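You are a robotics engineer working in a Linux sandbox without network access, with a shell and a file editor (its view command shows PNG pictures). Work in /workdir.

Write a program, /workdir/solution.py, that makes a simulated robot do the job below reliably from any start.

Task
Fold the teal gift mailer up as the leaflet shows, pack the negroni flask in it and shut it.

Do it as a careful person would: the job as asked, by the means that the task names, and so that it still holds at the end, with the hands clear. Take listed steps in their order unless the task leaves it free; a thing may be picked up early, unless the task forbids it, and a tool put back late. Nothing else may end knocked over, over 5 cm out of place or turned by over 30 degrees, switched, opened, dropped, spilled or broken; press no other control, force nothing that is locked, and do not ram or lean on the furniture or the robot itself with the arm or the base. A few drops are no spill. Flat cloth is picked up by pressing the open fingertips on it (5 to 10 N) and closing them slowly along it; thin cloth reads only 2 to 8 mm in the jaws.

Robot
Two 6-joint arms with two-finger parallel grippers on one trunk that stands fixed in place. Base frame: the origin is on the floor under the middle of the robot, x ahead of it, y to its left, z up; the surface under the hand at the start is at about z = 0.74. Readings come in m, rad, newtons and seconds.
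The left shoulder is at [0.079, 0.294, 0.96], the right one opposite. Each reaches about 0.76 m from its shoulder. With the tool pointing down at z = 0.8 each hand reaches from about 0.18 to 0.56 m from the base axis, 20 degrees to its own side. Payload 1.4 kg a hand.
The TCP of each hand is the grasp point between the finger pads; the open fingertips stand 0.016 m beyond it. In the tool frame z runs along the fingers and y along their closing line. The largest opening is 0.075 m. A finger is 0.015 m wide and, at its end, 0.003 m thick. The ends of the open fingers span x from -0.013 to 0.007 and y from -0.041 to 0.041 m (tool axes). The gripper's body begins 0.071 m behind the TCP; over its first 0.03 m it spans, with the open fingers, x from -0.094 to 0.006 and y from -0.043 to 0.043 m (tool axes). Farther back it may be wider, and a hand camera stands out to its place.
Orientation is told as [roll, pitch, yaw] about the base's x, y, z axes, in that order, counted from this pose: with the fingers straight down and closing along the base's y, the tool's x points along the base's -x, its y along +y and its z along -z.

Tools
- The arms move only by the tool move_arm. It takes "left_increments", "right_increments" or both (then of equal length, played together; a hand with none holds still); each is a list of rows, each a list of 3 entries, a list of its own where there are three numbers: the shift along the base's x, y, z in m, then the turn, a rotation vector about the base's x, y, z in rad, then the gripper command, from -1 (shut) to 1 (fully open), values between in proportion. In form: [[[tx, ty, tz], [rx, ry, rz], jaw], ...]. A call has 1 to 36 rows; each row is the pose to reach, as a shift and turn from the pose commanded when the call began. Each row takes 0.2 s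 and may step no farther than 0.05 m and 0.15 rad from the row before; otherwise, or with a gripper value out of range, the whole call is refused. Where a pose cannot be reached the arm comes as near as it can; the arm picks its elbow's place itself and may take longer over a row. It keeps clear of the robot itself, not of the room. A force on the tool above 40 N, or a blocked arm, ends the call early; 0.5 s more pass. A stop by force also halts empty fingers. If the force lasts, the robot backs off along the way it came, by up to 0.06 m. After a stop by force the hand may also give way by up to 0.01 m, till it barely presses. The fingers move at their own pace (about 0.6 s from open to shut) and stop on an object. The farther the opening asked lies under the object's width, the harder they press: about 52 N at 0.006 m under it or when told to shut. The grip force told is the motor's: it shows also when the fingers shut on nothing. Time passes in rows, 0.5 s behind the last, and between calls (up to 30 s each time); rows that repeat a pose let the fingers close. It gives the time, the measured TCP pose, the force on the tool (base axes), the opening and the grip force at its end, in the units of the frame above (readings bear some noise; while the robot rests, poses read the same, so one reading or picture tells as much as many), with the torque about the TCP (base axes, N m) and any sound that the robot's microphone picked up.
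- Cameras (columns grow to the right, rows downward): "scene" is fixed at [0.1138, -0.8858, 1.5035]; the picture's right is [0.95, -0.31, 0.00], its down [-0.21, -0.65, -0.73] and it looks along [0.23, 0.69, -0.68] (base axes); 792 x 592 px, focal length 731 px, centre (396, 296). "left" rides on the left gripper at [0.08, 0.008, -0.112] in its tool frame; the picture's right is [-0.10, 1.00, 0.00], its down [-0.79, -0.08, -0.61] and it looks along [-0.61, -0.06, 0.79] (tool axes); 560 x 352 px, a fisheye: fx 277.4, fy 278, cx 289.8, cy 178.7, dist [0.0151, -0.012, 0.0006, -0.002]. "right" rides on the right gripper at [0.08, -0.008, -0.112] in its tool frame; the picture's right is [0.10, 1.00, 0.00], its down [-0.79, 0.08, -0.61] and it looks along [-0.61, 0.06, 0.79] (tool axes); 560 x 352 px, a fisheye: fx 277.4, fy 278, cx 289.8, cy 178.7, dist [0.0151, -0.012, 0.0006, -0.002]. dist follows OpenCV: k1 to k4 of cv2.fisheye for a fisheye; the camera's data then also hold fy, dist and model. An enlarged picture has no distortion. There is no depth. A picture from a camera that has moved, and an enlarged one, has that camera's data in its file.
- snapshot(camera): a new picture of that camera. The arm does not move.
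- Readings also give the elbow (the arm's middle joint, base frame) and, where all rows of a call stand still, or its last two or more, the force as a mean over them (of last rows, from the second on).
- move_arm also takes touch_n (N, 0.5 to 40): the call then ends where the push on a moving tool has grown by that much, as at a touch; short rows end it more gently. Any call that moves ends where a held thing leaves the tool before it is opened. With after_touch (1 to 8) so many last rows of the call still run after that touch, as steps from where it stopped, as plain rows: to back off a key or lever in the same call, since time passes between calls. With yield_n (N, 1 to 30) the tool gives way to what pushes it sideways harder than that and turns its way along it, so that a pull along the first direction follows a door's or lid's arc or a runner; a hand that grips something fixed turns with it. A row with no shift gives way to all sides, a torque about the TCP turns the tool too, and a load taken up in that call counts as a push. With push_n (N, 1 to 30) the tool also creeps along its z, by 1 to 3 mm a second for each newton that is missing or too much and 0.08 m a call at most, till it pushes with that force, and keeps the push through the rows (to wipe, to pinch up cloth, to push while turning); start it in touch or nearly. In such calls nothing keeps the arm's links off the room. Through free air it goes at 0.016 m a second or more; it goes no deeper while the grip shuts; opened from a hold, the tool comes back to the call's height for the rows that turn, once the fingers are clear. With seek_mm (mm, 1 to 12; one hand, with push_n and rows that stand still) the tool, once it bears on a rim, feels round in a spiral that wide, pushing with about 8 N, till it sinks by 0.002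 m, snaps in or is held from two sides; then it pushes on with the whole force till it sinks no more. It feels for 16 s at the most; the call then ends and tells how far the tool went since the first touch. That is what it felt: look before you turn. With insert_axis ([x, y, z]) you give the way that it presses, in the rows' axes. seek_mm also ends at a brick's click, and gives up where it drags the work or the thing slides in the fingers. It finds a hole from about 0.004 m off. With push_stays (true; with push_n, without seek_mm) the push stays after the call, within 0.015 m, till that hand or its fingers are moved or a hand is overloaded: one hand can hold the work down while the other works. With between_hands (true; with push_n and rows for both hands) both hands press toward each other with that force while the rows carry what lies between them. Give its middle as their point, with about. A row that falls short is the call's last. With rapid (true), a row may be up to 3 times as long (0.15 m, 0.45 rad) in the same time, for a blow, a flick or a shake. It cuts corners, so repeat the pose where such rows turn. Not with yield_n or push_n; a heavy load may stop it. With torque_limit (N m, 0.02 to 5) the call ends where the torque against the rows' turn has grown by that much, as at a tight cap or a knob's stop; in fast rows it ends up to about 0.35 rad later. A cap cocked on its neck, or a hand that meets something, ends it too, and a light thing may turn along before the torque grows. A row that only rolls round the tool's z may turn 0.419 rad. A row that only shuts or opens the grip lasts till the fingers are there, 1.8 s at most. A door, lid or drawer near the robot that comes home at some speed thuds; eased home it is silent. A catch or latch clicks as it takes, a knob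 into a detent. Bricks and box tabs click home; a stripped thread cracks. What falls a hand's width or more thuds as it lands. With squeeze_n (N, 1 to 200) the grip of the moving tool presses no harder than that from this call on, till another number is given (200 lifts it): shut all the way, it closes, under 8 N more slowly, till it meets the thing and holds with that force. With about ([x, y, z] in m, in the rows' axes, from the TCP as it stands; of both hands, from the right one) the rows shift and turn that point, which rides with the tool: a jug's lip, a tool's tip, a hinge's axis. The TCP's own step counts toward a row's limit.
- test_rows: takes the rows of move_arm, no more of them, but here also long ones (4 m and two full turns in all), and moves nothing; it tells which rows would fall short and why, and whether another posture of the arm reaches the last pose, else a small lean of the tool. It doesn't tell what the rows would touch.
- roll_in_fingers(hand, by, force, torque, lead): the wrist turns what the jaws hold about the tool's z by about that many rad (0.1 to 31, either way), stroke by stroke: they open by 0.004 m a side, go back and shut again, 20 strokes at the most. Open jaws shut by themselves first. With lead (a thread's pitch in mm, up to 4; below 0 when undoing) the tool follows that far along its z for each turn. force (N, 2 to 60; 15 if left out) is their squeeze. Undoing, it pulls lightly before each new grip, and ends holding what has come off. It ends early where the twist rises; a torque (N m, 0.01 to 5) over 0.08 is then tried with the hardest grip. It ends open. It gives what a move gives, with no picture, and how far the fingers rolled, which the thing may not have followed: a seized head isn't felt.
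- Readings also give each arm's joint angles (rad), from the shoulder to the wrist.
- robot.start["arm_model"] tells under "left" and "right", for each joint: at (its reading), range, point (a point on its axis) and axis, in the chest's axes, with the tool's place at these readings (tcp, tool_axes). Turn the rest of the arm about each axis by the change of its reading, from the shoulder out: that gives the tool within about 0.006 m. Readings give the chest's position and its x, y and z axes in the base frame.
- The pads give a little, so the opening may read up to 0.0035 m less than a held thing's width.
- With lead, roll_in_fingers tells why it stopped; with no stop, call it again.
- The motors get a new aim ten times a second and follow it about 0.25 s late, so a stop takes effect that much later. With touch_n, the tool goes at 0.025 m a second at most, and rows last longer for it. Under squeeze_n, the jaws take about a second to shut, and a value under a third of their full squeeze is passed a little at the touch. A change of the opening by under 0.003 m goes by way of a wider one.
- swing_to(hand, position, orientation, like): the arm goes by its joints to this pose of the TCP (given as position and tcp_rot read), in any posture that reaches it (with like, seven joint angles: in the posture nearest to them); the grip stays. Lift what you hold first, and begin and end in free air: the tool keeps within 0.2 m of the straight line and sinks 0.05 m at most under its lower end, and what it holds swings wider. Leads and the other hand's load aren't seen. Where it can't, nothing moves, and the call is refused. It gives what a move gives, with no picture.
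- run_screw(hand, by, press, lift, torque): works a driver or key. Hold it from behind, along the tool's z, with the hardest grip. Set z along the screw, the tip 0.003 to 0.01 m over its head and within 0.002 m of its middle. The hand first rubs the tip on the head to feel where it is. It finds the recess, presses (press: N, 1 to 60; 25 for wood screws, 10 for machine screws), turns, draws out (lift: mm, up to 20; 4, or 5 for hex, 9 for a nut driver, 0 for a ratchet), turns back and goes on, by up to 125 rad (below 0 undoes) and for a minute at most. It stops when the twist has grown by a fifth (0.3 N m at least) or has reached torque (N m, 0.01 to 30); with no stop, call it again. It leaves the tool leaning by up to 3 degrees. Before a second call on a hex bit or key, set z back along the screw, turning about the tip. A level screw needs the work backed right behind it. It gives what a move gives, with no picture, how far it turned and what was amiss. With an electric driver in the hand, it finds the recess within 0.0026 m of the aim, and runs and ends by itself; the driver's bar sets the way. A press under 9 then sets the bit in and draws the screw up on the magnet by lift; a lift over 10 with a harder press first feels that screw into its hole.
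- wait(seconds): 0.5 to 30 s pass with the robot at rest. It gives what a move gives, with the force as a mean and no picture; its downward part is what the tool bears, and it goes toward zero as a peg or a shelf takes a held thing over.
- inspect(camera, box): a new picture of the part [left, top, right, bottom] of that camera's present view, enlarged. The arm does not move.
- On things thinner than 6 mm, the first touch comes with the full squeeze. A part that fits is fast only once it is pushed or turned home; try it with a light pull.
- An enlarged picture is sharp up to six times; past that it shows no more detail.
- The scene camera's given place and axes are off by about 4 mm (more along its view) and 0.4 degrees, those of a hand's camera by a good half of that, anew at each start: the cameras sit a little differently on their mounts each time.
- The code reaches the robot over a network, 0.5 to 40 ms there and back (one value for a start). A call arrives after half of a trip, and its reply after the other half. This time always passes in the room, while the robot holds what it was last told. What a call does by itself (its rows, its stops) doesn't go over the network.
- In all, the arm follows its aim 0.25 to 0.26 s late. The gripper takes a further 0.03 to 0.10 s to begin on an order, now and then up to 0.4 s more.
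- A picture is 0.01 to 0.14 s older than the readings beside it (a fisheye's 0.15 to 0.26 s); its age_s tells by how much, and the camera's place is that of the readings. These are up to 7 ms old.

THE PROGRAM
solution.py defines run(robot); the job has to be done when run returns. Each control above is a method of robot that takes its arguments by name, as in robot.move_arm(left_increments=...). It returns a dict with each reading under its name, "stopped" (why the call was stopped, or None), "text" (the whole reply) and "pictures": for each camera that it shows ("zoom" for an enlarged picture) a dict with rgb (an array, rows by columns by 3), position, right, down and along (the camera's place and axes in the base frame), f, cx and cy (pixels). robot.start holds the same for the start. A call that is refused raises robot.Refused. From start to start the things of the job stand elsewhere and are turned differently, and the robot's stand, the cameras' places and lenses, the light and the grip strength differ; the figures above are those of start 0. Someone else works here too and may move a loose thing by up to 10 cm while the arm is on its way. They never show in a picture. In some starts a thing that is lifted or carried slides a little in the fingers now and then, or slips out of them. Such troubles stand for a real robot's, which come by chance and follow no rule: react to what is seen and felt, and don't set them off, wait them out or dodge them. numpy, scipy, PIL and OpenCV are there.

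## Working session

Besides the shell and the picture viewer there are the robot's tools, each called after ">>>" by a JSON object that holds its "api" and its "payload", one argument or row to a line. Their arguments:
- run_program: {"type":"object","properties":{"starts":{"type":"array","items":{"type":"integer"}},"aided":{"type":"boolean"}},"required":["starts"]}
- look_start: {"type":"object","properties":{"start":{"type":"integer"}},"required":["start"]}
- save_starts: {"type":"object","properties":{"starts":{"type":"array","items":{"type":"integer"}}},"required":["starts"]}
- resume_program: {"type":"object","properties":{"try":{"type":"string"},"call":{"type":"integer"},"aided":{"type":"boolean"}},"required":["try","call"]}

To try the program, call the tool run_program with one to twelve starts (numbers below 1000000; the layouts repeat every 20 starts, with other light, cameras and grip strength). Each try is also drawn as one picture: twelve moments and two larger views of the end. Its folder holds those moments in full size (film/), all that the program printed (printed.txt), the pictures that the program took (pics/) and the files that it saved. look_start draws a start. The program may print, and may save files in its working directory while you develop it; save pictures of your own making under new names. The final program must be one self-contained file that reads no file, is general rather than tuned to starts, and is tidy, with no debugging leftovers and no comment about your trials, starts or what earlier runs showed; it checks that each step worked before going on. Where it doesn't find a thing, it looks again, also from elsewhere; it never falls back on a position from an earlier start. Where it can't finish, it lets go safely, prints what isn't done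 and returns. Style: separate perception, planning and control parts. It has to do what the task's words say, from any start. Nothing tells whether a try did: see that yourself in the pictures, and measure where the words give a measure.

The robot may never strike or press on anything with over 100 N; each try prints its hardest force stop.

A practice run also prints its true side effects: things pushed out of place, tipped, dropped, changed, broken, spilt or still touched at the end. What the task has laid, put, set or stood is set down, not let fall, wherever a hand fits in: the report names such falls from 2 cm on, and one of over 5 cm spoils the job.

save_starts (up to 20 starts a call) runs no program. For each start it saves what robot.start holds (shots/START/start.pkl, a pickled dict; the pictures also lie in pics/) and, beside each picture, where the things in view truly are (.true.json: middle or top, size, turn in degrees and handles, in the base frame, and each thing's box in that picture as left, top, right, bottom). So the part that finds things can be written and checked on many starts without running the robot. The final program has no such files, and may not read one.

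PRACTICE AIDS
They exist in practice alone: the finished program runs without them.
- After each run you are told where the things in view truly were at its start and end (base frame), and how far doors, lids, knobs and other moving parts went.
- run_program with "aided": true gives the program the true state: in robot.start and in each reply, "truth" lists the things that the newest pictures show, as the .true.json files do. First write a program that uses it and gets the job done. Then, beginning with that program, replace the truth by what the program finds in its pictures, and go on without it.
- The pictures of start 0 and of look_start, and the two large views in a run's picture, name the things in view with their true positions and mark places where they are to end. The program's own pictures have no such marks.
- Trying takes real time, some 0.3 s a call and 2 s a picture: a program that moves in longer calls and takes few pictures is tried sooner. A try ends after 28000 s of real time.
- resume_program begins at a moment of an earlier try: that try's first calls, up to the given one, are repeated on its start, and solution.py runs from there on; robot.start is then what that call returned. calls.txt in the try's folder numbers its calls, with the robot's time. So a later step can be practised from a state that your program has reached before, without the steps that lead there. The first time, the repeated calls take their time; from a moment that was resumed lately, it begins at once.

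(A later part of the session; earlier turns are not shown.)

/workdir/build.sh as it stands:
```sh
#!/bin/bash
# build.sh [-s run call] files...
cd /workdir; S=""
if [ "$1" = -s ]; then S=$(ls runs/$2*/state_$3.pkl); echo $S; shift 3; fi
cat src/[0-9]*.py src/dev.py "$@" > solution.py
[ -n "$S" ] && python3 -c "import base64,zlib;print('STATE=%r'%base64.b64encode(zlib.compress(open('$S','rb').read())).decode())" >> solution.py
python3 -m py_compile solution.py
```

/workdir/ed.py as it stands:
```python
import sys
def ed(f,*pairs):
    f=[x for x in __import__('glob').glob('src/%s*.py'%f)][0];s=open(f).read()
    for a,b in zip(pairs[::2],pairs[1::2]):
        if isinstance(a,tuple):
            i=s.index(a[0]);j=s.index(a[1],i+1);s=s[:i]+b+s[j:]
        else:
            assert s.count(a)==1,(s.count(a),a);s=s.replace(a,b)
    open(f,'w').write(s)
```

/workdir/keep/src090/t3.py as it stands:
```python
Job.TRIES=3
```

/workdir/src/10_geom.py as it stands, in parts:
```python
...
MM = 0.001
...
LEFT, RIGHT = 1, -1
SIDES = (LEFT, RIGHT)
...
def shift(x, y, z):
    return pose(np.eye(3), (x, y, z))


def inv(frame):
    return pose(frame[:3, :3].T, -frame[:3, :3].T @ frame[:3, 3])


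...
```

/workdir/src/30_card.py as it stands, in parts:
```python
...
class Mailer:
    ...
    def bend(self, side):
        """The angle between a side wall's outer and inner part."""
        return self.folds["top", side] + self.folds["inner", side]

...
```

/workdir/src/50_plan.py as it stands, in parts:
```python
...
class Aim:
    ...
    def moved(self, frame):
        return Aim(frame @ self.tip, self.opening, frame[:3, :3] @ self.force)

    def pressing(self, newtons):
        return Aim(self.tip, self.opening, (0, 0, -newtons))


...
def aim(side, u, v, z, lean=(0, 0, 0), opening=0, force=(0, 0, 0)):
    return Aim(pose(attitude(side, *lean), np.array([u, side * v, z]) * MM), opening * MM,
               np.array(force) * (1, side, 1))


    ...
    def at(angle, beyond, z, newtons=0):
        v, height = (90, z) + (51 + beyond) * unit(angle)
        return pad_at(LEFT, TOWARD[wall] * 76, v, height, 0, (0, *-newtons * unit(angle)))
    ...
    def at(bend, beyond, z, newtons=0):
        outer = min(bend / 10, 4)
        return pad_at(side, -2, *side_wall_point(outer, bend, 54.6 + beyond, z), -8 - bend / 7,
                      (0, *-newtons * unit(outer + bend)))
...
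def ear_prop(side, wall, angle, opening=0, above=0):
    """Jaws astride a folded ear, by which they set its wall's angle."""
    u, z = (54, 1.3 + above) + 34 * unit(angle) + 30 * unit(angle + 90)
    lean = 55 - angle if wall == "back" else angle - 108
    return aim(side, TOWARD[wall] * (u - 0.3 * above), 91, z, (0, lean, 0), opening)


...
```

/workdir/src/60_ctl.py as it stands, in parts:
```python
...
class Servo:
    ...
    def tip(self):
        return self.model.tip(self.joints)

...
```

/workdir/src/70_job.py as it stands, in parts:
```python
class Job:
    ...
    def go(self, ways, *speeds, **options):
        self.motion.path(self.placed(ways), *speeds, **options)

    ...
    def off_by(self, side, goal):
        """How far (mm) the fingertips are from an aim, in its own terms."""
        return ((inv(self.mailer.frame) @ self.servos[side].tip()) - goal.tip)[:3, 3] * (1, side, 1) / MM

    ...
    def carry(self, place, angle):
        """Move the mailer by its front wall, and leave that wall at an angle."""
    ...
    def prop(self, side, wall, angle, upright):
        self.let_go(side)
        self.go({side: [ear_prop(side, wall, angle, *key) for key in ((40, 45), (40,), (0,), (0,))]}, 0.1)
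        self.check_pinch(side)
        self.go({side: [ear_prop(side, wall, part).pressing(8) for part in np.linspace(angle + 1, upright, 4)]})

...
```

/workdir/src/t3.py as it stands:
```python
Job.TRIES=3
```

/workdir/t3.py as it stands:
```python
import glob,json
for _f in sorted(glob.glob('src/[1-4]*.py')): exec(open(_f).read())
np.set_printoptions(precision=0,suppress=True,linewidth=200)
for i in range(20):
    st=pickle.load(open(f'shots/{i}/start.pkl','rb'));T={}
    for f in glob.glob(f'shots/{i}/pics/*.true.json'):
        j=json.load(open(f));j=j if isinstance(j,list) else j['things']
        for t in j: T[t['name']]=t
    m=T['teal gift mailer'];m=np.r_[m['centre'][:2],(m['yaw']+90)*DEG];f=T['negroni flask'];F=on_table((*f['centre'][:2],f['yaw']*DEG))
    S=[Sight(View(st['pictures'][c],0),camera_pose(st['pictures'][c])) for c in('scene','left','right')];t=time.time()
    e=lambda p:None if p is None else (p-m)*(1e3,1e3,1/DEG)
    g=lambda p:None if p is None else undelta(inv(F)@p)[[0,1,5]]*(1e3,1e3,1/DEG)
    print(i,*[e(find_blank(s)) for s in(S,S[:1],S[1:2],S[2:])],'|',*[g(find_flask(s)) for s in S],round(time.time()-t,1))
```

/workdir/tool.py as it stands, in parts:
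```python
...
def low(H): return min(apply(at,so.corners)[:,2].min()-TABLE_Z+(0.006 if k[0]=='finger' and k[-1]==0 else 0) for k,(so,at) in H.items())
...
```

```bash
cd /workdir && cat > e91.py <<'EOF'
from ed import ed
ed('70',
'''        self.places, self.packed = None, False
''','''        self.places, self.packed = None, False
        self.droop = dict.fromkeys(SIDES, 0.0)
''',
'''    def placed(self, ways):
        return {s: [goal.moved(self.mailer.frame) for goal in aims] for s, aims in ways.items()}
''','''    def frame_for(self, side):
        """The mailer's frame, raised by the mm that this hand's fingertips were felt to hang too low."""
        return self.mailer.frame @ shift(0, 0, self.droop[side] * MM)

    def placed(self, ways):
        return {s: [goal.moved(self.frame_for(s)) for goal in aims] for s, aims in ways.items()}
''',
'((inv(self.mailer.frame) @ self.servos[side].tip())','((inv(self.frame_for(side)) @ self.servos[side].tip())',
'''            table = self.off_by(side, at(0, 3, 0))[2]
''','''            self.droop[side] = min(4, self.droop[side] + max(0, self.off_by(side, at(0, 3, 0))[2] - 0.5))
            table = self.off_by(side, at(0, 3, 0))[2]
''',
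'''        ears = {wall: (wall + " ear", side) for wall in ("back", "front")}
''','''        """Push a side's ears in. The last front ear needs most: it cannot ride up over the rising side wall."""
        ears = {wall: (wall + " ear", side) for wall in ("back", "front")}
        least = {ears["back"]: 58, ears["front"]: 58 if side == LEFT else 77}
''',
'''                if self.mailer.folds[ear] < 58:
                    come, around, leave = ear_ways(side, wall)
''','''                if self.mailer.folds[ear] < least[ear]:
                    come, around, leave = ear_ways(side, wall, 6 * (self.mailer.folds[ear] > 58))
''',
'dict.fromkeys(ears.values(), 73), dict.fromkeys(ears.values(), 58))','dict.fromkeys(ears.values(), 76), least)',
'''            self.carry(self.places.sides[side], 90)
''','''            caught_under_ear = self.mailer.folds[outer] < 20 and self.mailer.bend(side) > 33
            self.carry(self.places.sides[side], 90 if loose else 85 if caught_under_ear else 88.5)
''',
'''        self.go({side: [ear_prop(side, wall, part).pressing(8) for part in np.linspace(angle + 1, upright, 4)]})
''','''        self.go({side: [ear_prop(side, wall, part).pressing(8) for part in np.linspace(angle + 1, upright, 4)]})

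    def draw_back_by_ear(self, side, angle):
        """Undo the mailer's slide from the propping of its front wall."""
        goal = ear_prop(side, "front", angle).moved(shift(-0.003, 0, 0.001))
        for _ in range(2):
            if self.off_by(side, goal)[0] > 3:
                self.go({side: [goal]}, 0.04)
''',
'''            self.prop(-side, "front", 79, 97)
''','''            self.prop(-side, "front", 79, 97)
            self.draw_back_by_ear(-side, 97)
''',
'''        for _ in range(2):
            if self.off_by(side, goal)[0] > 3:
                self.go({side: [goal]}, 0.04)
''','''        for move in (self.go, self.push):
            if self.off_by(side, goal)[0] > 3:
                move({side: [goal]})
''')
ed('50',
'''        outer = min(bend / 10, 4)
''','''        outer = np.interp(bend, (0, 35, 52, 74), (0, 7, 6, 4) if side == LEFT else (0, 3.5, 4, 4))
        newtons *= np.interp(bend, (10, 30), (1, 0.8 if side == LEFT else 1))
''',
'''pushes on the end of a flat inner wall and so levers it up."""''',
'''pushes on the end of a flat inner wall and so levers it up.

    The outer wall has to leave the table on the way, or the wrong one of the top's two creases gives.
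    """''',
'def ear_ways(side, wall):','def ear_ways(side, wall, further):',
'''    angles = (-8, 25, 55, 85, 110, 130, 140) if wall == "back" else (-8, 25, 55, 85, 108, 124, 128)
''','''    angles = (-8, 25, 55, 85) + ((110, 130, 140 + further) if wall == "back" else (108, 124, 130 + further))
''',
'(70, 45, 32, 25, 18), (86, 50, 34, 15, 36), (90, 80, 36, 8, 52)','(70, 45, 30, 25, 18), (86, 50, 27, 15, 34), (90, 80, 28, 8, 48)')
EOF
python3 e91.py; ./build.sh; sed -n 1,45p dry.py | grep -n "off_by\|feel" ; timeout 200 python3 dry.py 9 4 11 | cut -c1-220 | tail -24
```

```text
  take pitch -10 roll 0
4 44 self.go({LEFT: stroke.fork()}, 0.04) [((camera, plate), 16)]
4 45 self.go({LEFT: [stroke.clamp()] * 2}) [((camera, plate), 16)]
7 97 self.travel({side: come}) [((room, 1, 1), 3)]
8 115 self.travel({side: come}) [((camera, plate), 12)]
8 124 self.travel({side: come}) [((camera, plate), 13), ((motor, plate), 16)]
8 133 self.lift(-side) [(((1, (finger, -1, 2)), (front ear, 1)), 4)]
8 142 self.travel({side: come}) [((camera, plate), -1), ((motor, plate), 16)]
8 150 self.travel({side: leave}) [(((-1, (finger, 1, 1)), (front ear, -1)), -3), (((-1, (finger, -1, 1)), (front ear, -1)), -2)]
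8 151 self.lift(-side) [(((1, (finger, -1, 2)), (front ear, 1)), 4)]
10 228 self.travel({side: [aim(side, -25, 200, 110, (0, -16, 15), 3 [(((1, (finger, 1, 2)), (wing, 1)), 3), (((1, (finger, 1, 2)), lid), 4)]
  take pitch -20 roll 0
dry done 9 296 502 [0. 0. 0.] [378.1  55.5] 87 [(90, 475)]
```

```bash
cd /workdir && python3 - <<'EOF'
from ed import ed
ed('70','dict.fromkeys(ears.values(), 76)','dict.fromkeys(ears.values(), 79)')
ed('50','''    if wall == "back":
        leans = [(15, 0, 57)''','''    above = aim(side, -12, 135, 88, (90, -3, 30))
    if wall == "back":
        leans = [(15, 0, 57)''',
'come = [aim(side, -85, 125, 85, (90, -5, 30))','come = [above, aim(side, -85, 125, 85, (90, -5, 30))',
'''    return (come, [at(angle, 32, 25, lean) for angle, lean in zip(angles, leans)],
            leave + [aim(side, -12, 135, 88, (90, -3, 30))])''','''    return come, [at(angle, 32, 25, lean) for angle, lean in zip(angles, leans)], leave + [above]''')
EOF
ls runs | cut -d_ -f1 | uniq -c | awk '$1>=10'; for r in $(ls runs | cut -d_ -f1 | uniq -c | awk '$1>=11{print $2}' | tail -1); do for d in runs/${r}_*; do ls -ltr --time-style=+%H:%M:%S $d | awk 'NR==2{a=$6} END{print a,$6}'; done; done; nproc; ./build.sh src/z.py src/t3.py; cp -r src keep/src091
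```

```text
     12 086
     12 087
     10 088
     10 090
00:00:00 18:24:57
00:00:00 18:24:15
00:00:00 18:33:26
00:00:00 18:41:30
00:00:00 18:24:32
00:00:00 18:25:44
00:00:00 18:42:52
00:00:00 18:25:00
00:00:00 18:25:11
00:00:00 18:24:21
00:00:00 18:43:04
00:00:00 18:47:18
2
```

```bash
cd /workdir && for d in runs/087_* runs/090_* runs/089_*; do echo "$d $(stat -c %y $d/dev.txt | cut -c12-19) $(grep -o 'real=[0-9]*' $d/dev.txt | tail -1)"; done
```

```text
runs/087_start22 18:24:45 real=255
runs/087_start23 18:24:01 real=201
runs/087_start24 18:32:47 real=693
runs/087_start25 18:40:45 real=1316
runs/087_start26 18:24:19 real=255
runs/087_start27 18:25:32 real=270
runs/087_start28 18:42:04 real=703
runs/087_start29 18:24:39 real=250
runs/087_start34 18:24:59 real=226
runs/087_start36 18:24:07 real=248
runs/087_start38 18:42:23 real=667
runs/087_start39 18:46:11 real=1387
runs/090_start44 21:23:35 real=861
runs/090_start51 21:26:33 real=1288
runs/090_start62 21:27:10 real=1326
runs/090_start63 21:26:17 real=1274
runs/090_start65 21:09:43 real=202
runs/090_start67 21:27:32 real=1317
runs/090_start69 21:26:35 real=648
runs/090_start72 21:27:17 real=1299
runs/090_start74 21:26:16 real=1310
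runs/090_start76 21:29:26 real=1500
runs/089_start44 20:43:31 real=1455
runs/089_start46 20:40:31 real=1493
runs/089_start48 20:45:51 real=1871
runs/089_start51 20:42:13 real=1432
runs/089_start55 20:42:06 real=1644
runs/089_start57 20:40:37 real=1497
runs/089_start58 20:44:24 real=1731
runs/089_start59 20:43:01 real=1510
```

>>> {"api": "run_program", "payload": {
  "starts": [65,69,84,80,81,90,93,88,95,98],
  "aided": true
}}

```text
start 65: the program ran to its end; ended at 724 s after 441 calls; force stops 0; side effects: none; picture: runs/091_start65/film.png
truly, at the start (base frame, m): teal gift mailer middle [0.244, 0.042, 0.741], turned -101.0 degrees; negroni flask middle [0.391, 0.204, 0.753], turned 153.0 degrees; teal gift mailer inside top [0.248, 0.041, 0.743], turned -101.0 degrees; teal gift mailer left inner wall middle [0.278, 0.221, 0.741], turned to 0.0 degrees (shut 90.0, open 0.0); teal gift mailer left wall top middle [0.272, 0.191, 0.741], turned to 0.0 degrees (shut 90.0, open 0.0); teal gift mailer right back ear middle [0.302, -0.085, 0.741], turned to 0.0 degrees (shut 90.0, open 0.0); teal gift mailer right outer wall middle [0.221, -0.077, 0.741], turned to -0.0 degrees (shut 90.0, open 0.0); teal gift mailer left outer wall middle [0.267, 0.161, 0.741], turned to 0.0 degrees (shut 90.0, open 0.0); teal gift mailer right wall top middle [0.216, -0.107, 0.741], turned to 0.0 degrees (shut 90.0, open 0.0); teal gift mailer back wall middle [0.324, 0.026, 0.741], turned to -0.0 degrees (shut 90.0, open 0.0); teal gift mailer left back ear middle [0.344, 0.138, 0.741], turned to -0.0 degrees (shut 90.0, open 0.0); teal gift mailer right inner wall middle [0.21, -0.137, 0.741], turned to 0.0 degrees (shut 90.0, open 0.0); teal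 gift mailer right lid wing middle [0.384, -0.089, 0.741], turned to 0.0 degrees (shut 90.0, open 0.0); teal gift mailer right front ear middle [0.144, -0.055, 0.741], turned to -0.0 degrees (shut 90.0, open 0.0); teal gift mailer left front ear middle [0.186, 0.168, 0.741], turned to -0.0 degrees (shut 90.0, open 0.0); teal gift mailer lid middle [0.403, 0.012, 0.741], turned to -0.0 degrees (shut 90.0, open 0.0)
truly, at the end (base frame, m): teal gift mailer left wall top middle [0.36, 0.148, 0.797], turned to 84.2 degrees (shut 90.0, open 0.0); teal gift mailer right wall top middle [0.378, -0.031, 0.796], turned to 90.1 degrees (shut 90.0, open 0.0); teal gift mailer right front ear middle [0.345, -0.034, 0.77], turned to 89.4 degrees (shut 90.0, open 0.0); teal gift mailer left front ear middle [0.327, 0.145, 0.77], turned to 89.4 degrees (shut 90.0, open 0.0); teal gift mailer left lid wing middle [0.361, 0.141, 0.774], turned to 88.9 degrees (shut 90.0, open 0.0); teal gift mailer right lid wing middle [0.378, -0.023, 0.774], turned to 88.8 degrees (shut 90.0, open 0.0); teal gift mailer left outer wall middle [0.36, 0.152, 0.769], turned to 89.5 degrees (shut 90.0, open 0.0); teal gift mailer right outer wall middle [0.379, -0.034, 0.769], turned to 89.5 degrees (shut 90.0, open 0.0); teal gift mailer left inner wall middle [0.361, 0.145, 0.77], turned to 95.1 degrees (shut 90.0, open 0.0); teal gift mailer right inner wall middle [0.378, -0.027, 0.769], turned to 89.2 degrees (shut 90.0, open 0.0); teal gift mailer lid middle [0.37, 0.059, 0.794], turned to 91.2 degrees (shut 90.0, open 0.0); teal gift mailer front wall middle [0.313, 0.053, 0.768], turned to 84.4 degrees (shut 90.0, open 0.0); teal gift mailer tuck flap middle [0.318, 0.054, 0.768], turned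 to 88.2 degrees (shut 90.0, open 0.0); teal gift mailer back wall middle [0.422, 0.064, 0.769], turned to 91.3 degrees (shut 90.0, open 0.0); mailer leaflet middle [0.561, -0.391, 0.873], turned -105.0 degrees
truly, parts that move: teal gift mailer left inner wall turns from 90 (shut) to 0 (open) degrees: 0 at the start, -1.6 to 109.1 on the way, 95.1 at the end; teal gift mailer left wall top turns from 90 (shut) to 0 (open) degrees: 0 at the start, -1.6 to 98 on the way, 84.2 at the end; teal gift mailer right back ear turns from 90 (shut) to 0 (open) degrees: 0 at the start, -4.3 to 144.8 on the way, 89.4 at the end; teal gift mailer right outer wall turns from 90 (shut) to 0 (open) degrees: -0 at the start, -0.1 to 90.6 on the way, 89.5 at the end; teal gift mailer left outer wall turns from 90 (shut) to 0 (open) degrees: 0 at the start, -5.9 to 90.9 on the way, 89.5 at the end; teal gift mailer right wall top turns from 90 (shut) to 0 (open) degrees: 0 at the start, 0 to 91.7 on the way, 90.1 at the end; teal gift mailer back wall turns from 90 (shut) to 0 (open) degrees: -0 at the start, -0.2 to 137.3 on the way, 91.3 at the end; teal gift mailer left back ear turns from 90 (shut) to 0 (open) degrees: -0 at the start, -4.9 to 144 on the way, 89.5 at the end

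start 69: the program ran to its end; ended at 726 s after 443 calls; force stops 0; side effects: none; picture: runs/091_start69/film.png
truly, at the start (base frame, m): teal gift mailer middle [0.291, -0.1, 0.741], turned -117.0 degrees; negroni flask middle [0.364, 0.161, 0.753], turned 110.0 degrees; teal gift mailer inside top [0.294, -0.102, 0.743], turned -117.0 degrees; teal gift mailer right back ear middle [0.311, -0.238, 0.741], turned to 0.0 degrees (shut 90.0, open 0.0); teal gift mailer back wall middle [0.363, -0.137, 0.741], turned to -0.0 degrees (shut 90.0, open 0.0); teal gift mailer right lid wing middle [0.389, -0.265, 0.741], turned to 0.0 degrees (shut 90.0, open 0.0); teal gift mailer right outer wall middle [0.236, -0.208, 0.741], turned to -0.0 degrees (shut 90.0, open 0.0); teal gift mailer lid middle [0.434, -0.173, 0.741], turned to -0.0 degrees (shut 90.0, open 0.0); teal gift mailer right wall top middle [0.222, -0.236, 0.741], turned to 0.0 degrees (shut 90.0, open 0.0); teal gift mailer right inner wall middle [0.208, -0.263, 0.741], turned to 0.0 degrees (shut 90.0, open 0.0); teal gift mailer tuck flap middle [0.502, -0.208, 0.741], turned to -0.0 degrees (shut 90.0, open 0.0); teal gift mailer right front ear middle [0.168, -0.165, 0.741], turned to -0.0 degrees (shut 90.0, open 0.0); teal gift mailer front wall middle [0.218, -0.063, 0.741], turned to 0.0 degrees (shut 90.0, open 0.0); teal gift mailer left front ear middle [0.27, 0.037, 0.741], turned to -0.0 degrees (shut 90.0, open 0.0); teal gift mailer left back ear middle [0.413, -0.035, 0.741], turned to 0.0 degrees (shut 90.0, open 0.0); teal gift mailer left lid wing middle [0.481, -0.083, 0.741], turned to 0.0 degrees (shut 90.0, open 0.0)
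truly, at the end (base frame, m): teal gift mailer left wall top middle [0.365, 0.156, 0.797], turned to 81.9 degrees (shut 90.0, open 0.0); teal gift mailer right wall top middle [0.381, -0.024, 0.797], turned to 88.8 degrees (shut 90.0, open 0.0); teal gift mailer left lid wing middle [0.366, 0.148, 0.774], turned to 88.9 degrees (shut 90.0, open 0.0); teal gift mailer right lid wing middle [0.381, -0.016, 0.774], turned to 87.6 degrees (shut 90.0, open 0.0); teal gift mailer left outer wall middle [0.365, 0.159, 0.769], turned to 89.5 degrees (shut 90.0, open 0.0); teal gift mailer right outer wall middle [0.381, -0.027, 0.769], turned to 89.5 degrees (shut 90.0, open 0.0); teal gift mailer left inner wall middle [0.366, 0.152, 0.77], turned to 97.2 degrees (shut 90.0, open 0.0); teal gift mailer right inner wall middle [0.381, -0.02, 0.77], turned to 91.6 degrees (shut 90.0, open 0.0); teal gift mailer lid middle [0.373, 0.066, 0.794], turned to 91.3 degrees (shut 90.0, open 0.0); teal gift mailer front wall middle [0.318, 0.062, 0.769], turned to 87.8 degrees (shut 90.0, open 0.0); teal gift mailer tuck flap middle [0.322, 0.062, 0.768], turned to 88.2 degrees (shut 90.0, open 0.0)
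truly, parts that move: teal gift mailer right back ear turns from 90 (shut) to 0 (open) degrees: 0 at the start, -4.6 to 145.5 on the way, 89.5 at the end; teal gift mailer back wall turns from 90 (shut) to 0 (open) degrees: -0 at the start, -0.1 to 137.5 on the way, 91.3 at the end; teal gift mailer right lid wing turns from 90 (shut) to 0 (open) degrees: 0 at the start, 0 to 152.3 on the way, 87.6 at the end; teal gift mailer right outer wall turns from 90 (shut) to 0 (open) degrees: -0 at the start, -0.1 to 90.5 on the way, 89.5 at the end; teal gift mailer lid turns from 90 (shut) to 0 (open) degrees: -0 at the start, -13.7 to 91.3 on the way, 91.3 at the end; teal gift mailer right wall top turns from 90 (shut) to 0 (open) degrees: 0 at the start, 0 to 98.5 on the way, 88.8 at the end; teal gift mailer right inner wall turns from 90 (shut) to 0 (open) degrees: 0 at the start, 0 to 111.9 on the way, 91.6 at the end; teal gift mailer tuck flap turns from 90 (shut) to 0 (open) degrees: -0 at the start, -6.7 to 126.3 on the way, 88.2 at the end

start 84: the program ran to its end; ended at 772 s after 469 calls; force stops 0; side effects: none; picture: runs/091_start84/film.png
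truly, at the start (base frame, m): teal gift mailer middle [0.343, -0.178, 0.741], turned -65.0 degrees; negroni flask middle [0.522, 0.067, 0.753], turned 84.0 degrees; teal gift mailer inside top [0.347, -0.177, 0.743], turned -65.0 degrees; teal gift mailer left inner wall middle [0.267, -0.013, 0.741], turned to 0.0 degrees (shut 90.0, open 0.0); teal gift mailer front wall middle [0.269, -0.212, 0.741], turned to 0.0 degrees (shut 90.0, open 0.0); teal gift mailer left wall top middle [0.279, -0.041, 0.741], turned to 0.0 degrees (shut 90.0, open 0.0); teal gift mailer right front ear middle [0.318, -0.315, 0.741], turned to -0.0 degrees (shut 90.0, open 0.0); teal gift mailer left outer wall middle [0.292, -0.069, 0.741], turned to -0.0 degrees (shut 90.0, open 0.0); teal gift mailer right outer wall middle [0.394, -0.288, 0.741], turned to -0.0 degrees (shut 90.0, open 0.0); teal gift mailer left back ear middle [0.368, -0.042, 0.741], turned to 0.0 degrees (shut 90.0, open 0.0); teal gift mailer right wall top middle [0.407, -0.316, 0.741], turned to 0.0 degrees (shut 90.0, open 0.0); teal gift mailer left front ear middle [0.223, -0.109, 0.741], turned to -0.0 degrees (shut 90.0, open 0.0); teal gift mailer right inner wall middle [0.42, -0.344, 0.741], turned to 0.0 degrees (shut 90.0, open 0.0); teal gift mailer back wall middle [0.417, -0.144, 0.741], turned to -0.0 degrees (shut 90.0, open 0.0); teal gift mailer right back ear middle [0.464, -0.248, 0.741], turned to 0.0 degrees (shut 90.0, open 0.0); teal gift mailer left lid wing middle [0.448, -0.018, 0.741], turned to 0.0 degrees (shut 90.0, open 0.0)
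truly, at the end (base frame, m): teal gift mailer middle [0.367, 0.055, 0.741], turned -86.0 degrees; teal gift mailer right wall top middle [0.374, -0.035, 0.796], turned to 93.2 degrees (shut 90.0, open 0.0); teal gift mailer left wall top middle [0.36, 0.145, 0.797], turned to 85.6 degrees (shut 90.0, open 0.0); teal gift mailer right lid wing middle [0.374, -0.028, 0.774], turned to 87.6 degrees (shut 90.0, open 0.0); teal gift mailer left lid wing middle [0.361, 0.137, 0.774], turned to 88.9 degrees (shut 90.0, open 0.0); teal gift mailer right outer wall middle [0.374, -0.039, 0.769], turned to 89.5 degrees (shut 90.0, open 0.0); teal gift mailer left outer wall middle [0.36, 0.148, 0.769], turned to 89.5 degrees (shut 90.0, open 0.0); teal gift mailer right inner wall middle [0.374, -0.032, 0.769], turned to 87.3 degrees (shut 90.0, open 0.0); teal gift mailer left inner wall middle [0.361, 0.141, 0.77], turned to 93.6 degrees (shut 90.0, open 0.0); teal gift mailer lid middle [0.368, 0.055, 0.794], turned to 91.3 degrees (shut 90.0, open 0.0); teal gift mailer front wall middle [0.313, 0.05, 0.769], turned to 88.7 degrees (shut 90.0, open 0.0); teal gift mailer tuck flap middle [0.316, 0.051, 0.768], turned to 88.2 degrees (shut 90.0, open 0.0)
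truly, parts that move: teal gift mailer left inner wall turns from 90 (shut) to 0 (open) degrees: 0 at the start, -1.6 to 107.8 on the way, 93.6 at the end; teal gift mailer front wall turns from 90 (shut) to 0 (open) degrees: 0 at the start, 0 to 141.8 on the way, 88.7 at the end; teal gift mailer left wall top turns from 90 (shut) to 0 (open) degrees: 0 at the start, -1.6 to 96.9 on the way, 85.6 at the end; teal gift mailer right front ear turns from 90 (shut) to 0 (open) degrees: -0 at the start, -14.7 to 141.9 on the way, 89.5 at the end; teal gift mailer left outer wall turns from 90 (shut) to 0 (open) degrees: -0 at the start, -7.5 to 91.7 on the way, 89.5 at the end; teal gift mailer right outer wall turns from 90 (shut) to 0 (open) degrees: -0 at the start, -0.1 to 90.5 on the way, 89.5 at the end; teal gift mailer left back ear turns from 90 (shut) to 0 (open) degrees: 0 at the start, -4.5 to 142.1 on the way, 89.5 at the end; teal gift mailer right wall top turns from 90 (shut) to 0 (open) degrees: 0 at the start, 0 to 97.9 on the way, 93.2 at the end

start 80: the program ran to its end; ended at 713 s after 431 calls; force stops 0; side effects: none; picture: runs/091_start80/film.png
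truly, at the start (base frame, m): teal gift mailer middle [0.29, -0.026, 0.741], turned -94.0 degrees; negroni flask middle [0.45, 0.34, 0.753], turned 97.0 degrees; teal gift mailer inside top [0.294, -0.026, 0.743], turned -94.0 degrees; teal gift mailer left inner wall middle [0.303, 0.156, 0.741], turned to 0.0 degrees (shut 90.0, open 0.0); teal gift mailer left wall top middle [0.301, 0.126, 0.741], turned to 0.0 degrees (shut 90.0, open 0.0); teal gift mailer left outer wall middle [0.299, 0.095, 0.741], turned to -0.0 degrees (shut 90.0, open 0.0); teal gift mailer right outer wall middle [0.282, -0.146, 0.741], turned to -0.0 degrees (shut 90.0, open 0.0); teal gift mailer right front ear middle [0.203, -0.133, 0.741], turned to -0.0 degrees (shut 90.0, open 0.0); teal gift mailer front wall middle [0.209, -0.02, 0.741], turned to 0.0 degrees (shut 90.0, open 0.0); teal gift mailer left back ear middle [0.378, 0.082, 0.741], turned to 0.0 degrees (shut 90.0, open 0.0); teal gift mailer right wall top middle [0.28, -0.177, 0.741], turned to 0.0 degrees (shut 90.0, open 0.0); teal gift mailer right back ear middle [0.363, -0.144, 0.741], turned to 0.0 degrees (shut 90.0, open 0.0); teal gift mailer back wall middle [0.372, -0.031, 0.741], turned to -0.0 degrees (shut 90.0, open 0.0); teal gift mailer left front ear middle [0.218, 0.093, 0.741], turned to -0.0 degrees (shut 90.0, open 0.0); teal gift mailer right inner wall middle [0.278, -0.207, 0.741], turned to 0.0 degrees (shut 90.0, open 0.0); teal gift mailer left lid wing middle [0.459, 0.065, 0.741], turned to 0.0 degrees (shut 90.0, open 0.0)
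truly, at the end (base frame, m): teal gift mailer right wall top middle [0.376, -0.019, 0.796], turned to 93.4 degrees (shut 90.0, open 0.0); teal gift mailer left wall top middle [0.375, 0.162, 0.797], turned to 85.6 degrees (shut 90.0, open 0.0); teal gift mailer right lid wing middle [0.377, -0.011, 0.774], turned to 88.3 degrees (shut 90.0, open 0.0); teal gift mailer right outer wall middle [0.376, -0.022, 0.769], turned to 89.5 degrees (shut 90.0, open 0.0); teal gift mailer left lid wing middle [0.376, 0.154, 0.774], turned to 88.9 degrees (shut 90.0, open 0.0); teal gift mailer right inner wall middle [0.376, -0.015, 0.769], turned to 86.4 degrees (shut 90.0, open 0.0); teal gift mailer left outer wall middle [0.375, 0.165, 0.769], turned to 89.5 degrees (shut 90.0, open 0.0); teal gift mailer left inner wall middle [0.375, 0.158, 0.77], turned to 93.6 degrees (shut 90.0, open 0.0); teal gift mailer lid middle [0.376, 0.071, 0.794], turned to 91.8 degrees (shut 90.0, open 0.0); teal gift mailer front wall middle [0.321, 0.071, 0.769], turned to 88.9 degrees (shut 90.0, open 0.0); teal gift mailer tuck flap middle [0.324, 0.071, 0.768], turned to 87.6 degrees (shut 90.0, open 0.0); teal gift mailer back wall middle [0.429, 0.072, 0.769], turned to 90.7 degrees (shut 90.0, open 0.0)
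truly, parts that move: teal gift mailer left inner wall turns from 90 (shut) to 0 (open) degrees: 0 at the start, -1.6 to 107.8 on the way, 93.6 at the end; teal gift mailer left wall top turns from 90 (shut) to 0 (open) degrees: 0 at the start, -1.6 to 97.6 on the way, 85.6 at the end; teal gift mailer left outer wall turns from 90 (shut) to 0 (open) degrees: -0 at the start, -3.7 to 90.7 on the way, 89.5 at the end; teal gift mailer right outer wall turns from 90 (shut) to 0 (open) degrees: -0 at the start, -0 to 90.5 on the way, 89.5 at the end; teal gift mailer right front ear turns from 90 (shut) to 0 (open) degrees: -0 at the start, -17.9 to 142.3 on the way, 89.5 at the end; teal gift mailer front wall turns from 90 (shut) to 0 (open) degrees: 0 at the start, 0 to 142.7 on the way, 88.9 at the end; teal gift mailer left back ear turns from 90 (shut) to 0 (open) degrees: 0 at the start, -8.2 to 142.5 on the way, 89.5 at the end; teal gift mailer right wall top turns from 90 (shut) to 0 (open) degrees: 0 at the start, 0 to 98.7 on the way, 93.4 at the end

start 81: the program ran to its end; ended at 747 s after 446 calls; force stops 0; side effects: none; picture: runs/091_start81/film.png
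truly, at the start (base frame, m): teal gift mailer middle [0.278, -0.068, 0.741], turned -120.0 degrees; negroni flask middle [0.375, 0.255, 0.753], turned -74.0 degrees; teal gift mailer inside top [0.281, -0.07, 0.743], turned -120.0 degrees; teal gift mailer back wall middle [0.349, -0.108, 0.741], turned to -0.0 degrees (shut 90.0, open 0.0); teal gift mailer right back ear middle [0.291, -0.206, 0.741], turned to 0.0 degrees (shut 90.0, open 0.0); teal gift mailer right outer wall middle [0.218, -0.173, 0.741], turned to -0.0 degrees (shut 90.0, open 0.0); teal gift mailer lid middle [0.418, -0.148, 0.741], turned to -0.0 degrees (shut 90.0, open 0.0); teal gift mailer right lid wing middle [0.368, -0.237, 0.741], turned to 0.0 degrees (shut 90.0, open 0.0); teal gift mailer right wall top middle [0.203, -0.199, 0.741], turned to 0.0 degrees (shut 90.0, open 0.0); teal gift mailer front wall middle [0.207, -0.027, 0.741], turned to 0.0 degrees (shut 90.0, open 0.0); teal gift mailer left front ear middle [0.265, 0.071, 0.741], turned to -0.0 degrees (shut 90.0, open 0.0); teal gift mailer left back ear middle [0.404, -0.009, 0.741], turned to 0.0 degrees (shut 90.0, open 0.0); teal gift mailer left inner wall middle [0.368, 0.091, 0.741], turned to 0.0 degrees (shut 90.0, open 0.0); teal gift mailer right front ear middle [0.152, -0.126, 0.741], turned to -0.0 degrees (shut 90.0, open 0.0); teal gift mailer left wall top middle [0.353, 0.064, 0.741], turned to 0.0 degrees (shut 90.0, open 0.0); teal gift mailer right inner wall middle [0.187, -0.226, 0.741], turned to 0.0 degrees (shut 90.0, open 0.0)
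truly, at the end (base frame, m): teal gift mailer left wall top middle [0.378, 0.165, 0.797], turned to 85.1 degrees (shut 90.0, open 0.0); teal gift mailer right wall top middle [0.382, -0.015, 0.796], turned to 93.4 degrees (shut 90.0, open 0.0); teal gift mailer left lid wing middle [0.379, 0.157, 0.774], turned to 88.9 degrees (shut 90.0, open 0.0); teal gift mailer right lid wing middle [0.383, -0.008, 0.774], turned to 87.6 degrees (shut 90.0, open 0.0); teal gift mailer left outer wall middle [0.378, 0.169, 0.769], turned to 89.5 degrees (shut 90.0, open 0.0); teal gift mailer right outer wall middle [0.382, -0.018, 0.769], turned to 89.5 degrees (shut 90.0, open 0.0); teal gift mailer left inner wall middle [0.378, 0.161, 0.77], turned to 94.1 degrees (shut 90.0, open 0.0); teal gift mailer right inner wall middle [0.382, -0.012, 0.769], turned to 87.0 degrees (shut 90.0, open 0.0); teal gift mailer lid middle [0.381, 0.075, 0.794], turned to 91.2 degrees (shut 90.0, open 0.0); teal gift mailer front wall middle [0.326, 0.074, 0.769], turned to 89.0 degrees (shut 90.0, open 0.0); teal gift mailer tuck flap middle [0.329, 0.074, 0.768], turned to 88.3 degrees (shut 90.0, open 0.0); teal gift mailer back wall middle [0.434, 0.076, 0.769], turned to 91.4 degrees (shut 90.0, open 0.0)
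truly, parts that move: teal gift mailer back wall turns from 90 (shut) to 0 (open) degrees: -0 at the start, -0 to 137.2 on the way, 91.4 at the end; teal gift mailer right back ear turns from 90 (shut) to 0 (open) degrees: 0 at the start, -4.1 to 144.7 on the way, 89.5 at the end; teal gift mailer right outer wall turns from 90 (shut) to 0 (open) degrees: -0 at the start, -0 to 90.5 on the way, 89.5 at the end; teal gift mailer lid turns from 90 (shut) to 0 (open) degrees: -0 at the start, -13.7 to 91.2 on the way, 91.2 at the end; teal gift mailer right lid wing turns from 90 (shut) to 0 (open) degrees: 0 at the start, 0 to 151.4 on the way, 87.6 at the end; teal gift mailer right wall top turns from 90 (shut) to 0 (open) degrees: 0 at the start, 0 to 98.6 on the way, 93.4 at the end; teal gift mailer front wall turns from 90 (shut) to 0 (open) degrees: 0 at the start, 0 to 141 on the way, 89 at the end; teal gift mailer left front ear turns from 90 (shut) to 0 (open) degrees: -0 at the start, -15.6 to 136.7 on the way, 89.5 at the end

start 90: the program ran to its end; ended at 740 s after 439 calls; force stops 0; side effects: none; picture: runs/091_start90/film.png
truly, at the start (base frame, m): teal gift mailer middle [0.29, -0.128, 0.741], turned -106.0 degrees; negroni flask middle [0.362, 0.191, 0.753], turned -131.0 degrees; teal gift mailer inside top [0.294, -0.129, 0.743], turned -106.0 degrees; teal gift mailer left inner wall middle [0.339, 0.048, 0.741], turned to 0.0 degrees (shut 90.0, open 0.0); teal gift mailer left wall top middle [0.331, 0.018, 0.741], turned to 0.0 degrees (shut 90.0, open 0.0); teal gift mailer left outer wall middle [0.323, -0.011, 0.741], turned to -0.0 degrees (shut 90.0, open 0.0); teal gift mailer left front ear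 middle [0.244, 0.003, 0.741], turned to -0.0 degrees (shut 90.0, open 0.0); teal gift mailer back wall middle [0.369, -0.15, 0.741], turned to -0.0 degrees (shut 90.0, open 0.0); teal gift mailer front wall middle [0.212, -0.106, 0.741], turned to 0.0 degrees (shut 90.0, open 0.0); teal gift mailer right outer wall middle [0.257, -0.244, 0.741], turned to -0.0 degrees (shut 90.0, open 0.0); teal gift mailer right back ear middle [0.337, -0.259, 0.741], turned to 0.0 degrees (shut 90.0, open 0.0); teal gift mailer left back ear middle [0.398, -0.04, 0.741], turned to 0.0 degrees (shut 90.0, open 0.0); teal gift mailer right front ear middle [0.182, -0.215, 0.741], turned to -0.0 degrees (shut 90.0, open 0.0); teal gift mailer right wall top middle [0.249, -0.274, 0.741], turned to 0.0 degrees (shut 90.0, open 0.0); teal gift mailer lid middle [0.446, -0.171, 0.741], turned to -0.0 degrees (shut 90.0, open 0.0); teal gift mailer right inner wall middle [0.241, -0.303, 0.741], turned to 0.0 degrees (shut 90.0, open 0.0)
truly, at the end (base frame, m): teal gift mailer right wall top middle [0.388, -0.018, 0.796], turned to 93.3 degrees (shut 90.0, open 0.0); teal gift mailer left wall top middle [0.382, 0.162, 0.797], turned to 84.3 degrees (shut 90.0, open 0.0); teal gift mailer right outer wall middle [0.388, -0.022, 0.769], turned to 89.5 degrees (shut 90.0, open 0.0); teal gift mailer right lid wing middle [0.392, -0.011, 0.774], turned to 87.7 degrees (shut 90.0, open 0.0); teal gift mailer right inner wall middle [0.388, -0.015, 0.769], turned to 87.1 degrees (shut 90.0, open 0.0); teal gift mailer left outer wall middle [0.381, 0.165, 0.769], turned to 89.5 degrees (shut 90.0, open 0.0); teal gift mailer left lid wing middle [0.386, 0.154, 0.774], turned to 88.9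 degrees (shut 90.0, open 0.0); teal gift mailer left inner wall middle [0.382, 0.158, 0.77], turned to 95.0 degrees (shut 90.0, open 0.0); teal gift mailer lid middle [0.389, 0.072, 0.794], turned to 95.5 degrees (shut 90.0, open 0.0); teal gift mailer front wall middle [0.33, 0.07, 0.769], turned to 88.3 degrees (shut 90.0, open 0.0); teal gift mailer tuck flap middle [0.336, 0.07, 0.768], turned to 83.4 degrees (shut 90.0, open 0.0); teal gift mailer back wall middle [0.44, 0.074, 0.769], turned to 87.0 degrees (shut 90.0, open 0.0)
truly, parts that move: teal gift mailer left inner wall turns from 90 (shut) to 0 (open) degrees: 0 at the start, -1.6 to 105.9 on the way, 95 at the end; teal gift mailer left wall top turns from 90 (shut) to 0 (open) degrees: 0 at the start, -1.6 to 96 on the way, 84.3 at the end; teal gift mailer left outer wall turns from 90 (shut) to 0 (open) degrees: -0 at the start, -4.5 to 90.2 on the way, 89.5 at the end; teal gift mailer left front ear turns from 90 (shut) to 0 (open) degrees: -0 at the start, -15.7 to 137.2 on the way, 89.4 at the end; teal gift mailer back wall turns from 90 (shut) to 0 (open) degrees: -0 at the start, -0.2 to 137.5 on the way, 87 at the end; teal gift mailer front wall turns from 90 (shut) to 0 (open) degrees: 0 at the start, 0 to 141 on the way, 88.3 at the end; teal gift mailer right outer wall turns from 90 (shut) to 0 (open) degrees: -0 at the start, -0.2 to 90.5 on the way, 89.5 at the end; teal gift mailer right back ear turns from 90 (shut) to 0 (open) degrees: 0 at the start, -4.8 to 147.5 on the way, 89.4 at the end

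start 93: the program ran to its end; ended at 770 s after 462 calls; force stops 0; side effects: none; picture: runs/091_start93/film.png
truly, at the start (base frame, m): teal gift mailer middle [0.315, -0.103, 0.741], turned -79.0 degrees; negroni flask middle [0.448, 0.085, 0.753], turned -72.0 degrees; teal gift mailer inside top [0.319, -0.103, 0.743], turned -79.0 degrees; teal gift mailer right outer wall middle [0.339, -0.222, 0.741], turned to -0.0 degrees (shut 90.0, open 0.0); teal gift mailer right wall top middle [0.345, -0.252, 0.741], turned to 0.0 degrees (shut 90.0, open 0.0); teal gift mailer right inner wall middle [0.351, -0.282, 0.741], turned to 0.0 degrees (shut 90.0, open 0.0); teal gift mailer right front ear middle [0.259, -0.23, 0.741], turned to -0.0 degrees (shut 90.0, open 0.0); teal gift mailer right back ear middle [0.416, -0.199, 0.741], turned to 0.0 degrees (shut 90.0, open 0.0); teal gift mailer front wall middle [0.235, -0.119, 0.741], turned to 0.0 degrees (shut 90.0, open 0.0); teal gift mailer back wall middle [0.395, -0.087, 0.741], turned to -0.0 degrees (shut 90.0, open 0.0); teal gift mailer right lid wing middle [0.494, -0.172, 0.741], turned to 0.0 degrees (shut 90.0, open 0.0); teal gift mailer lid middle [0.473, -0.072, 0.741], turned to -0.0 degrees (shut 90.0, open 0.0); teal gift mailer left outer wall middle [0.291, 0.015, 0.741], turned to -0.0 degrees (shut 90.0, open 0.0); teal gift mailer left front ear middle [0.214, -0.008, 0.741], turned to -0.0 degrees (shut 90.0, open 0.0); teal gift mailer left back ear middle [0.371, 0.024, 0.741], turned to 0.0 degrees (shut 90.0, open 0.0); mailer leaflet middle [0.512, -0.484, 0.873], turned -110.0 degrees
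truly, at the end (base frame, m): teal gift mailer left wall top middle [0.376, 0.159, 0.797], turned to 84.2 degrees (shut 90.0, open 0.0); teal gift mailer right wall top middle [0.389, -0.021, 0.796], turned to 92.7 degrees (shut 90.0, open 0.0); teal gift mailer left front ear middle [0.345, 0.156, 0.768], turned to 89.4 degrees (shut 90.0, open 0.0); teal gift mailer left lid wing middle [0.378, 0.151, 0.774], turned to 88.9 degrees (shut 90.0, open 0.0); teal gift mailer right lid wing middle [0.39, -0.014, 0.774], turned to 88.1 degrees (shut 90.0, open 0.0); teal gift mailer left outer wall middle [0.376, 0.162, 0.769], turned to 89.5 degrees (shut 90.0, open 0.0); teal gift mailer right outer wall middle [0.389, -0.025, 0.769], turned to 89.5 degrees (shut 90.0, open 0.0); teal gift mailer left inner wall middle [0.376, 0.155, 0.77], turned to 95.0 degrees (shut 90.0, open 0.0); teal gift mailer right inner wall middle [0.389, -0.018, 0.769], turned to 87.2 degrees (shut 90.0, open 0.0); teal gift mailer lid middle [0.384, 0.069, 0.794], turned to 92.3 degrees (shut 90.0, open 0.0); teal gift mailer front wall middle [0.328, 0.065, 0.769], turned to 87.8 degrees (shut 90.0, open 0.0); teal gift mailer tuck flap middle [0.332, 0.065, 0.768], turned to 87.1 degrees (shut 90.0, open 0.0); teal gift mailer back wall middle [0.436, 0.072, 0.769], turned to 90.3 degrees (shut 90.0, open 0.0)
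truly, parts that move: teal gift mailer right outer wall turns from 90 (shut) to 0 (open) degrees: -0 at the start, -0.1 to 90.5 on the way, 89.5 at the end; teal gift mailer right wall top turns from 90 (shut) to 0 (open) degrees: 0 at the start, 0 to 98.5 on the way, 92.7 at the end; teal gift mailer right inner wall turns from 90 (shut) to 0 (open) degrees: 0 at the start, 0 to 110.1 on the way, 87.2 at the end; teal gift mailer right front ear turns from 90 (shut) to 0 (open) degrees: -0 at the start, -13.2 to 143 on the way, 89.4 at the end; teal gift mailer right back ear turns from 90 (shut) to 0 (open) degrees: 0 at the start, -3.6 to 144.7 on the way, 89.5 at the end; teal gift mailer front wall turns from 90 (shut) to 0 (open) degrees: 0 at the start, 0 to 141.1 on the way, 87.8 at the end; teal gift mailer back wall turns from 90 (shut) to 0 (open) degrees: -0 at the start, -0 to 137 on the way, 90.3 at the end; teal gift mailer right lid wing turns from 90 (shut) to 0 (open) degrees: 0 at the start, 0 to 152.7 on the way, 88.1 at the end

start 88: the program ran to its end; ended at 734 s after 450 calls; force stops 0; side effects: none; picture: runs/091_start88/film.png
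truly, at the start (base frame, m): teal gift mailer middle [0.255, -0.125, 0.741], turned -122.0 degrees; negroni flask middle [0.279, 0.32, 0.753], turned 46.0 degrees; teal gift mailer inside top [0.258, -0.127, 0.743], turned -122.0 degrees; teal gift mailer lid middle [0.392, -0.209, 0.741], turned to -0.0 degrees (shut 90.0, open 0.0); teal gift mailer back wall middle [0.324, -0.167, 0.741], turned to -0.0 degrees (shut 90.0, open 0.0); teal gift mailer left lid wing middle [0.446, -0.123, 0.741], turned to 0.0 degrees (shut 90.0, open 0.0); teal gift mailer left inner wall middle [0.35, 0.031, 0.741], turned to 0.0 degrees (shut 90.0, open 0.0); teal gift mailer tuck flap middle [0.457, -0.249, 0.741], turned to -0.0 degrees (shut 90.0, open 0.0); teal gift mailer left wall top middle [0.334, 0.005, 0.741], turned to 0.0 degrees (shut 90.0, open 0.0); teal gift mailer left back ear middle [0.382, -0.07, 0.741], turned to 0.0 degrees (shut 90.0, open 0.0); teal gift mailer right lid wing middle [0.34, -0.296, 0.741], turned to 0.0 degrees (shut 90.0, open 0.0); teal gift mailer left front ear middle [0.246, 0.014, 0.741], turned to -0.0 degrees (shut 90.0, open 0.0); teal gift mailer right back ear middle [0.264, -0.263, 0.741], turned to 0.0 degrees (shut 90.0, open 0.0); teal gift mailer left outer wall middle [0.318, -0.021, 0.741], turned to -0.0 degrees (shut 90.0, open 0.0); teal gift mailer right outer wall middle [0.191, -0.228, 0.741], turned to -0.0 degrees (shut 90.0, open 0.0); teal gift mailer right wall top middle [0.175, -0.254, 0.741], turned to 0.0 degrees (shut 90.0, open 0.0)
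truly, at the end (base frame, m): teal gift mailer right wall top middle [0.377, -0.022, 0.796], turned to 93.7 degrees (shut 90.0, open 0.0); teal gift mailer left wall top middle [0.362, 0.157, 0.797], turned to 82.3 degrees (shut 90.0, open 0.0); teal gift mailer left front ear middle [0.331, 0.155, 0.769], turned to 89.4 degrees (shut 90.0, open 0.0); teal gift mailer right lid wing middle [0.376, -0.015, 0.774], turned to 87.6 degrees (shut 90.0, open 0.0); teal gift mailer right outer wall middle [0.377, -0.026, 0.769], turned to 89.5 degrees (shut 90.0, open 0.0); teal gift mailer left lid wing middle [0.363, 0.15, 0.774], turned to 89.0 degrees (shut 90.0, open 0.0); teal gift mailer right inner wall middle [0.376, -0.019, 0.769], turned to 86.7 degrees (shut 90.0, open 0.0); teal gift mailer left outer wall middle [0.362, 0.161, 0.769], turned to 89.5 degrees (shut 90.0, open 0.0); teal gift mailer left inner wall middle [0.362, 0.154, 0.77], turned to 96.9 degrees (shut 90.0, open 0.0); teal gift mailer lid middle [0.37, 0.067, 0.794], turned to 91.1 degrees (shut 90.0, open 0.0); teal gift mailer front wall middle [0.314, 0.063, 0.769], turned to 87.1 degrees (shut 90.0, open 0.0); teal gift mailer tuck flap middle [0.318, 0.063, 0.768], turned to 88.3 degrees (shut 90.0, open 0.0); teal gift mailer back wall middle [0.423, 0.072, 0.769], turned to 91.4 degrees (shut 90.0, open 0.0)
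truly, parts that move: teal gift mailer lid turns from 90 (shut) to 0 (open) degrees: -0 at the start, -14.9 to 91.2 on the way, 91.1 at the end; teal gift mailer back wall turns from 90 (shut) to 0 (open) degrees: -0 at the start, -0.1 to 137.1 on the way, 91.4 at the end; teal gift mailer left lid wing turns from 90 (shut) to 0 (open) degrees: 0 at the start, -1.3 to 153.7 on the way, 89 at the end; teal gift mailer left inner wall turns from 90 (shut) to 0 (open) degrees: 0 at the start, -1.6 to 106.8 on the way, 96.9 at the end; teal gift mailer tuck flap turns from 90 (shut) to 0 (open) degrees: -0 at the start, -8.2 to 120.9 on the way, 88.3 at the end; teal gift mailer left wall top turns from 90 (shut) to 0 (open) degrees: 0 at the start, -1.6 to 92.6 on the way, 82.3 at the end; teal gift mailer left back ear turns from 90 (shut) to 0 (open) degrees: 0 at the start, -5.7 to 142 on the way, 89.4 at the end; teal gift mailer right lid wing turns from 90 (shut) to 0 (open) degrees: 0 at the start, 0 to 152 on the way, 87.6 at the end

start 95: the program ran to its end; ended at 778 s after 466 calls; force stops 1, the hardest at 40 N; side effects: none; picture: runs/091_start95/film.png
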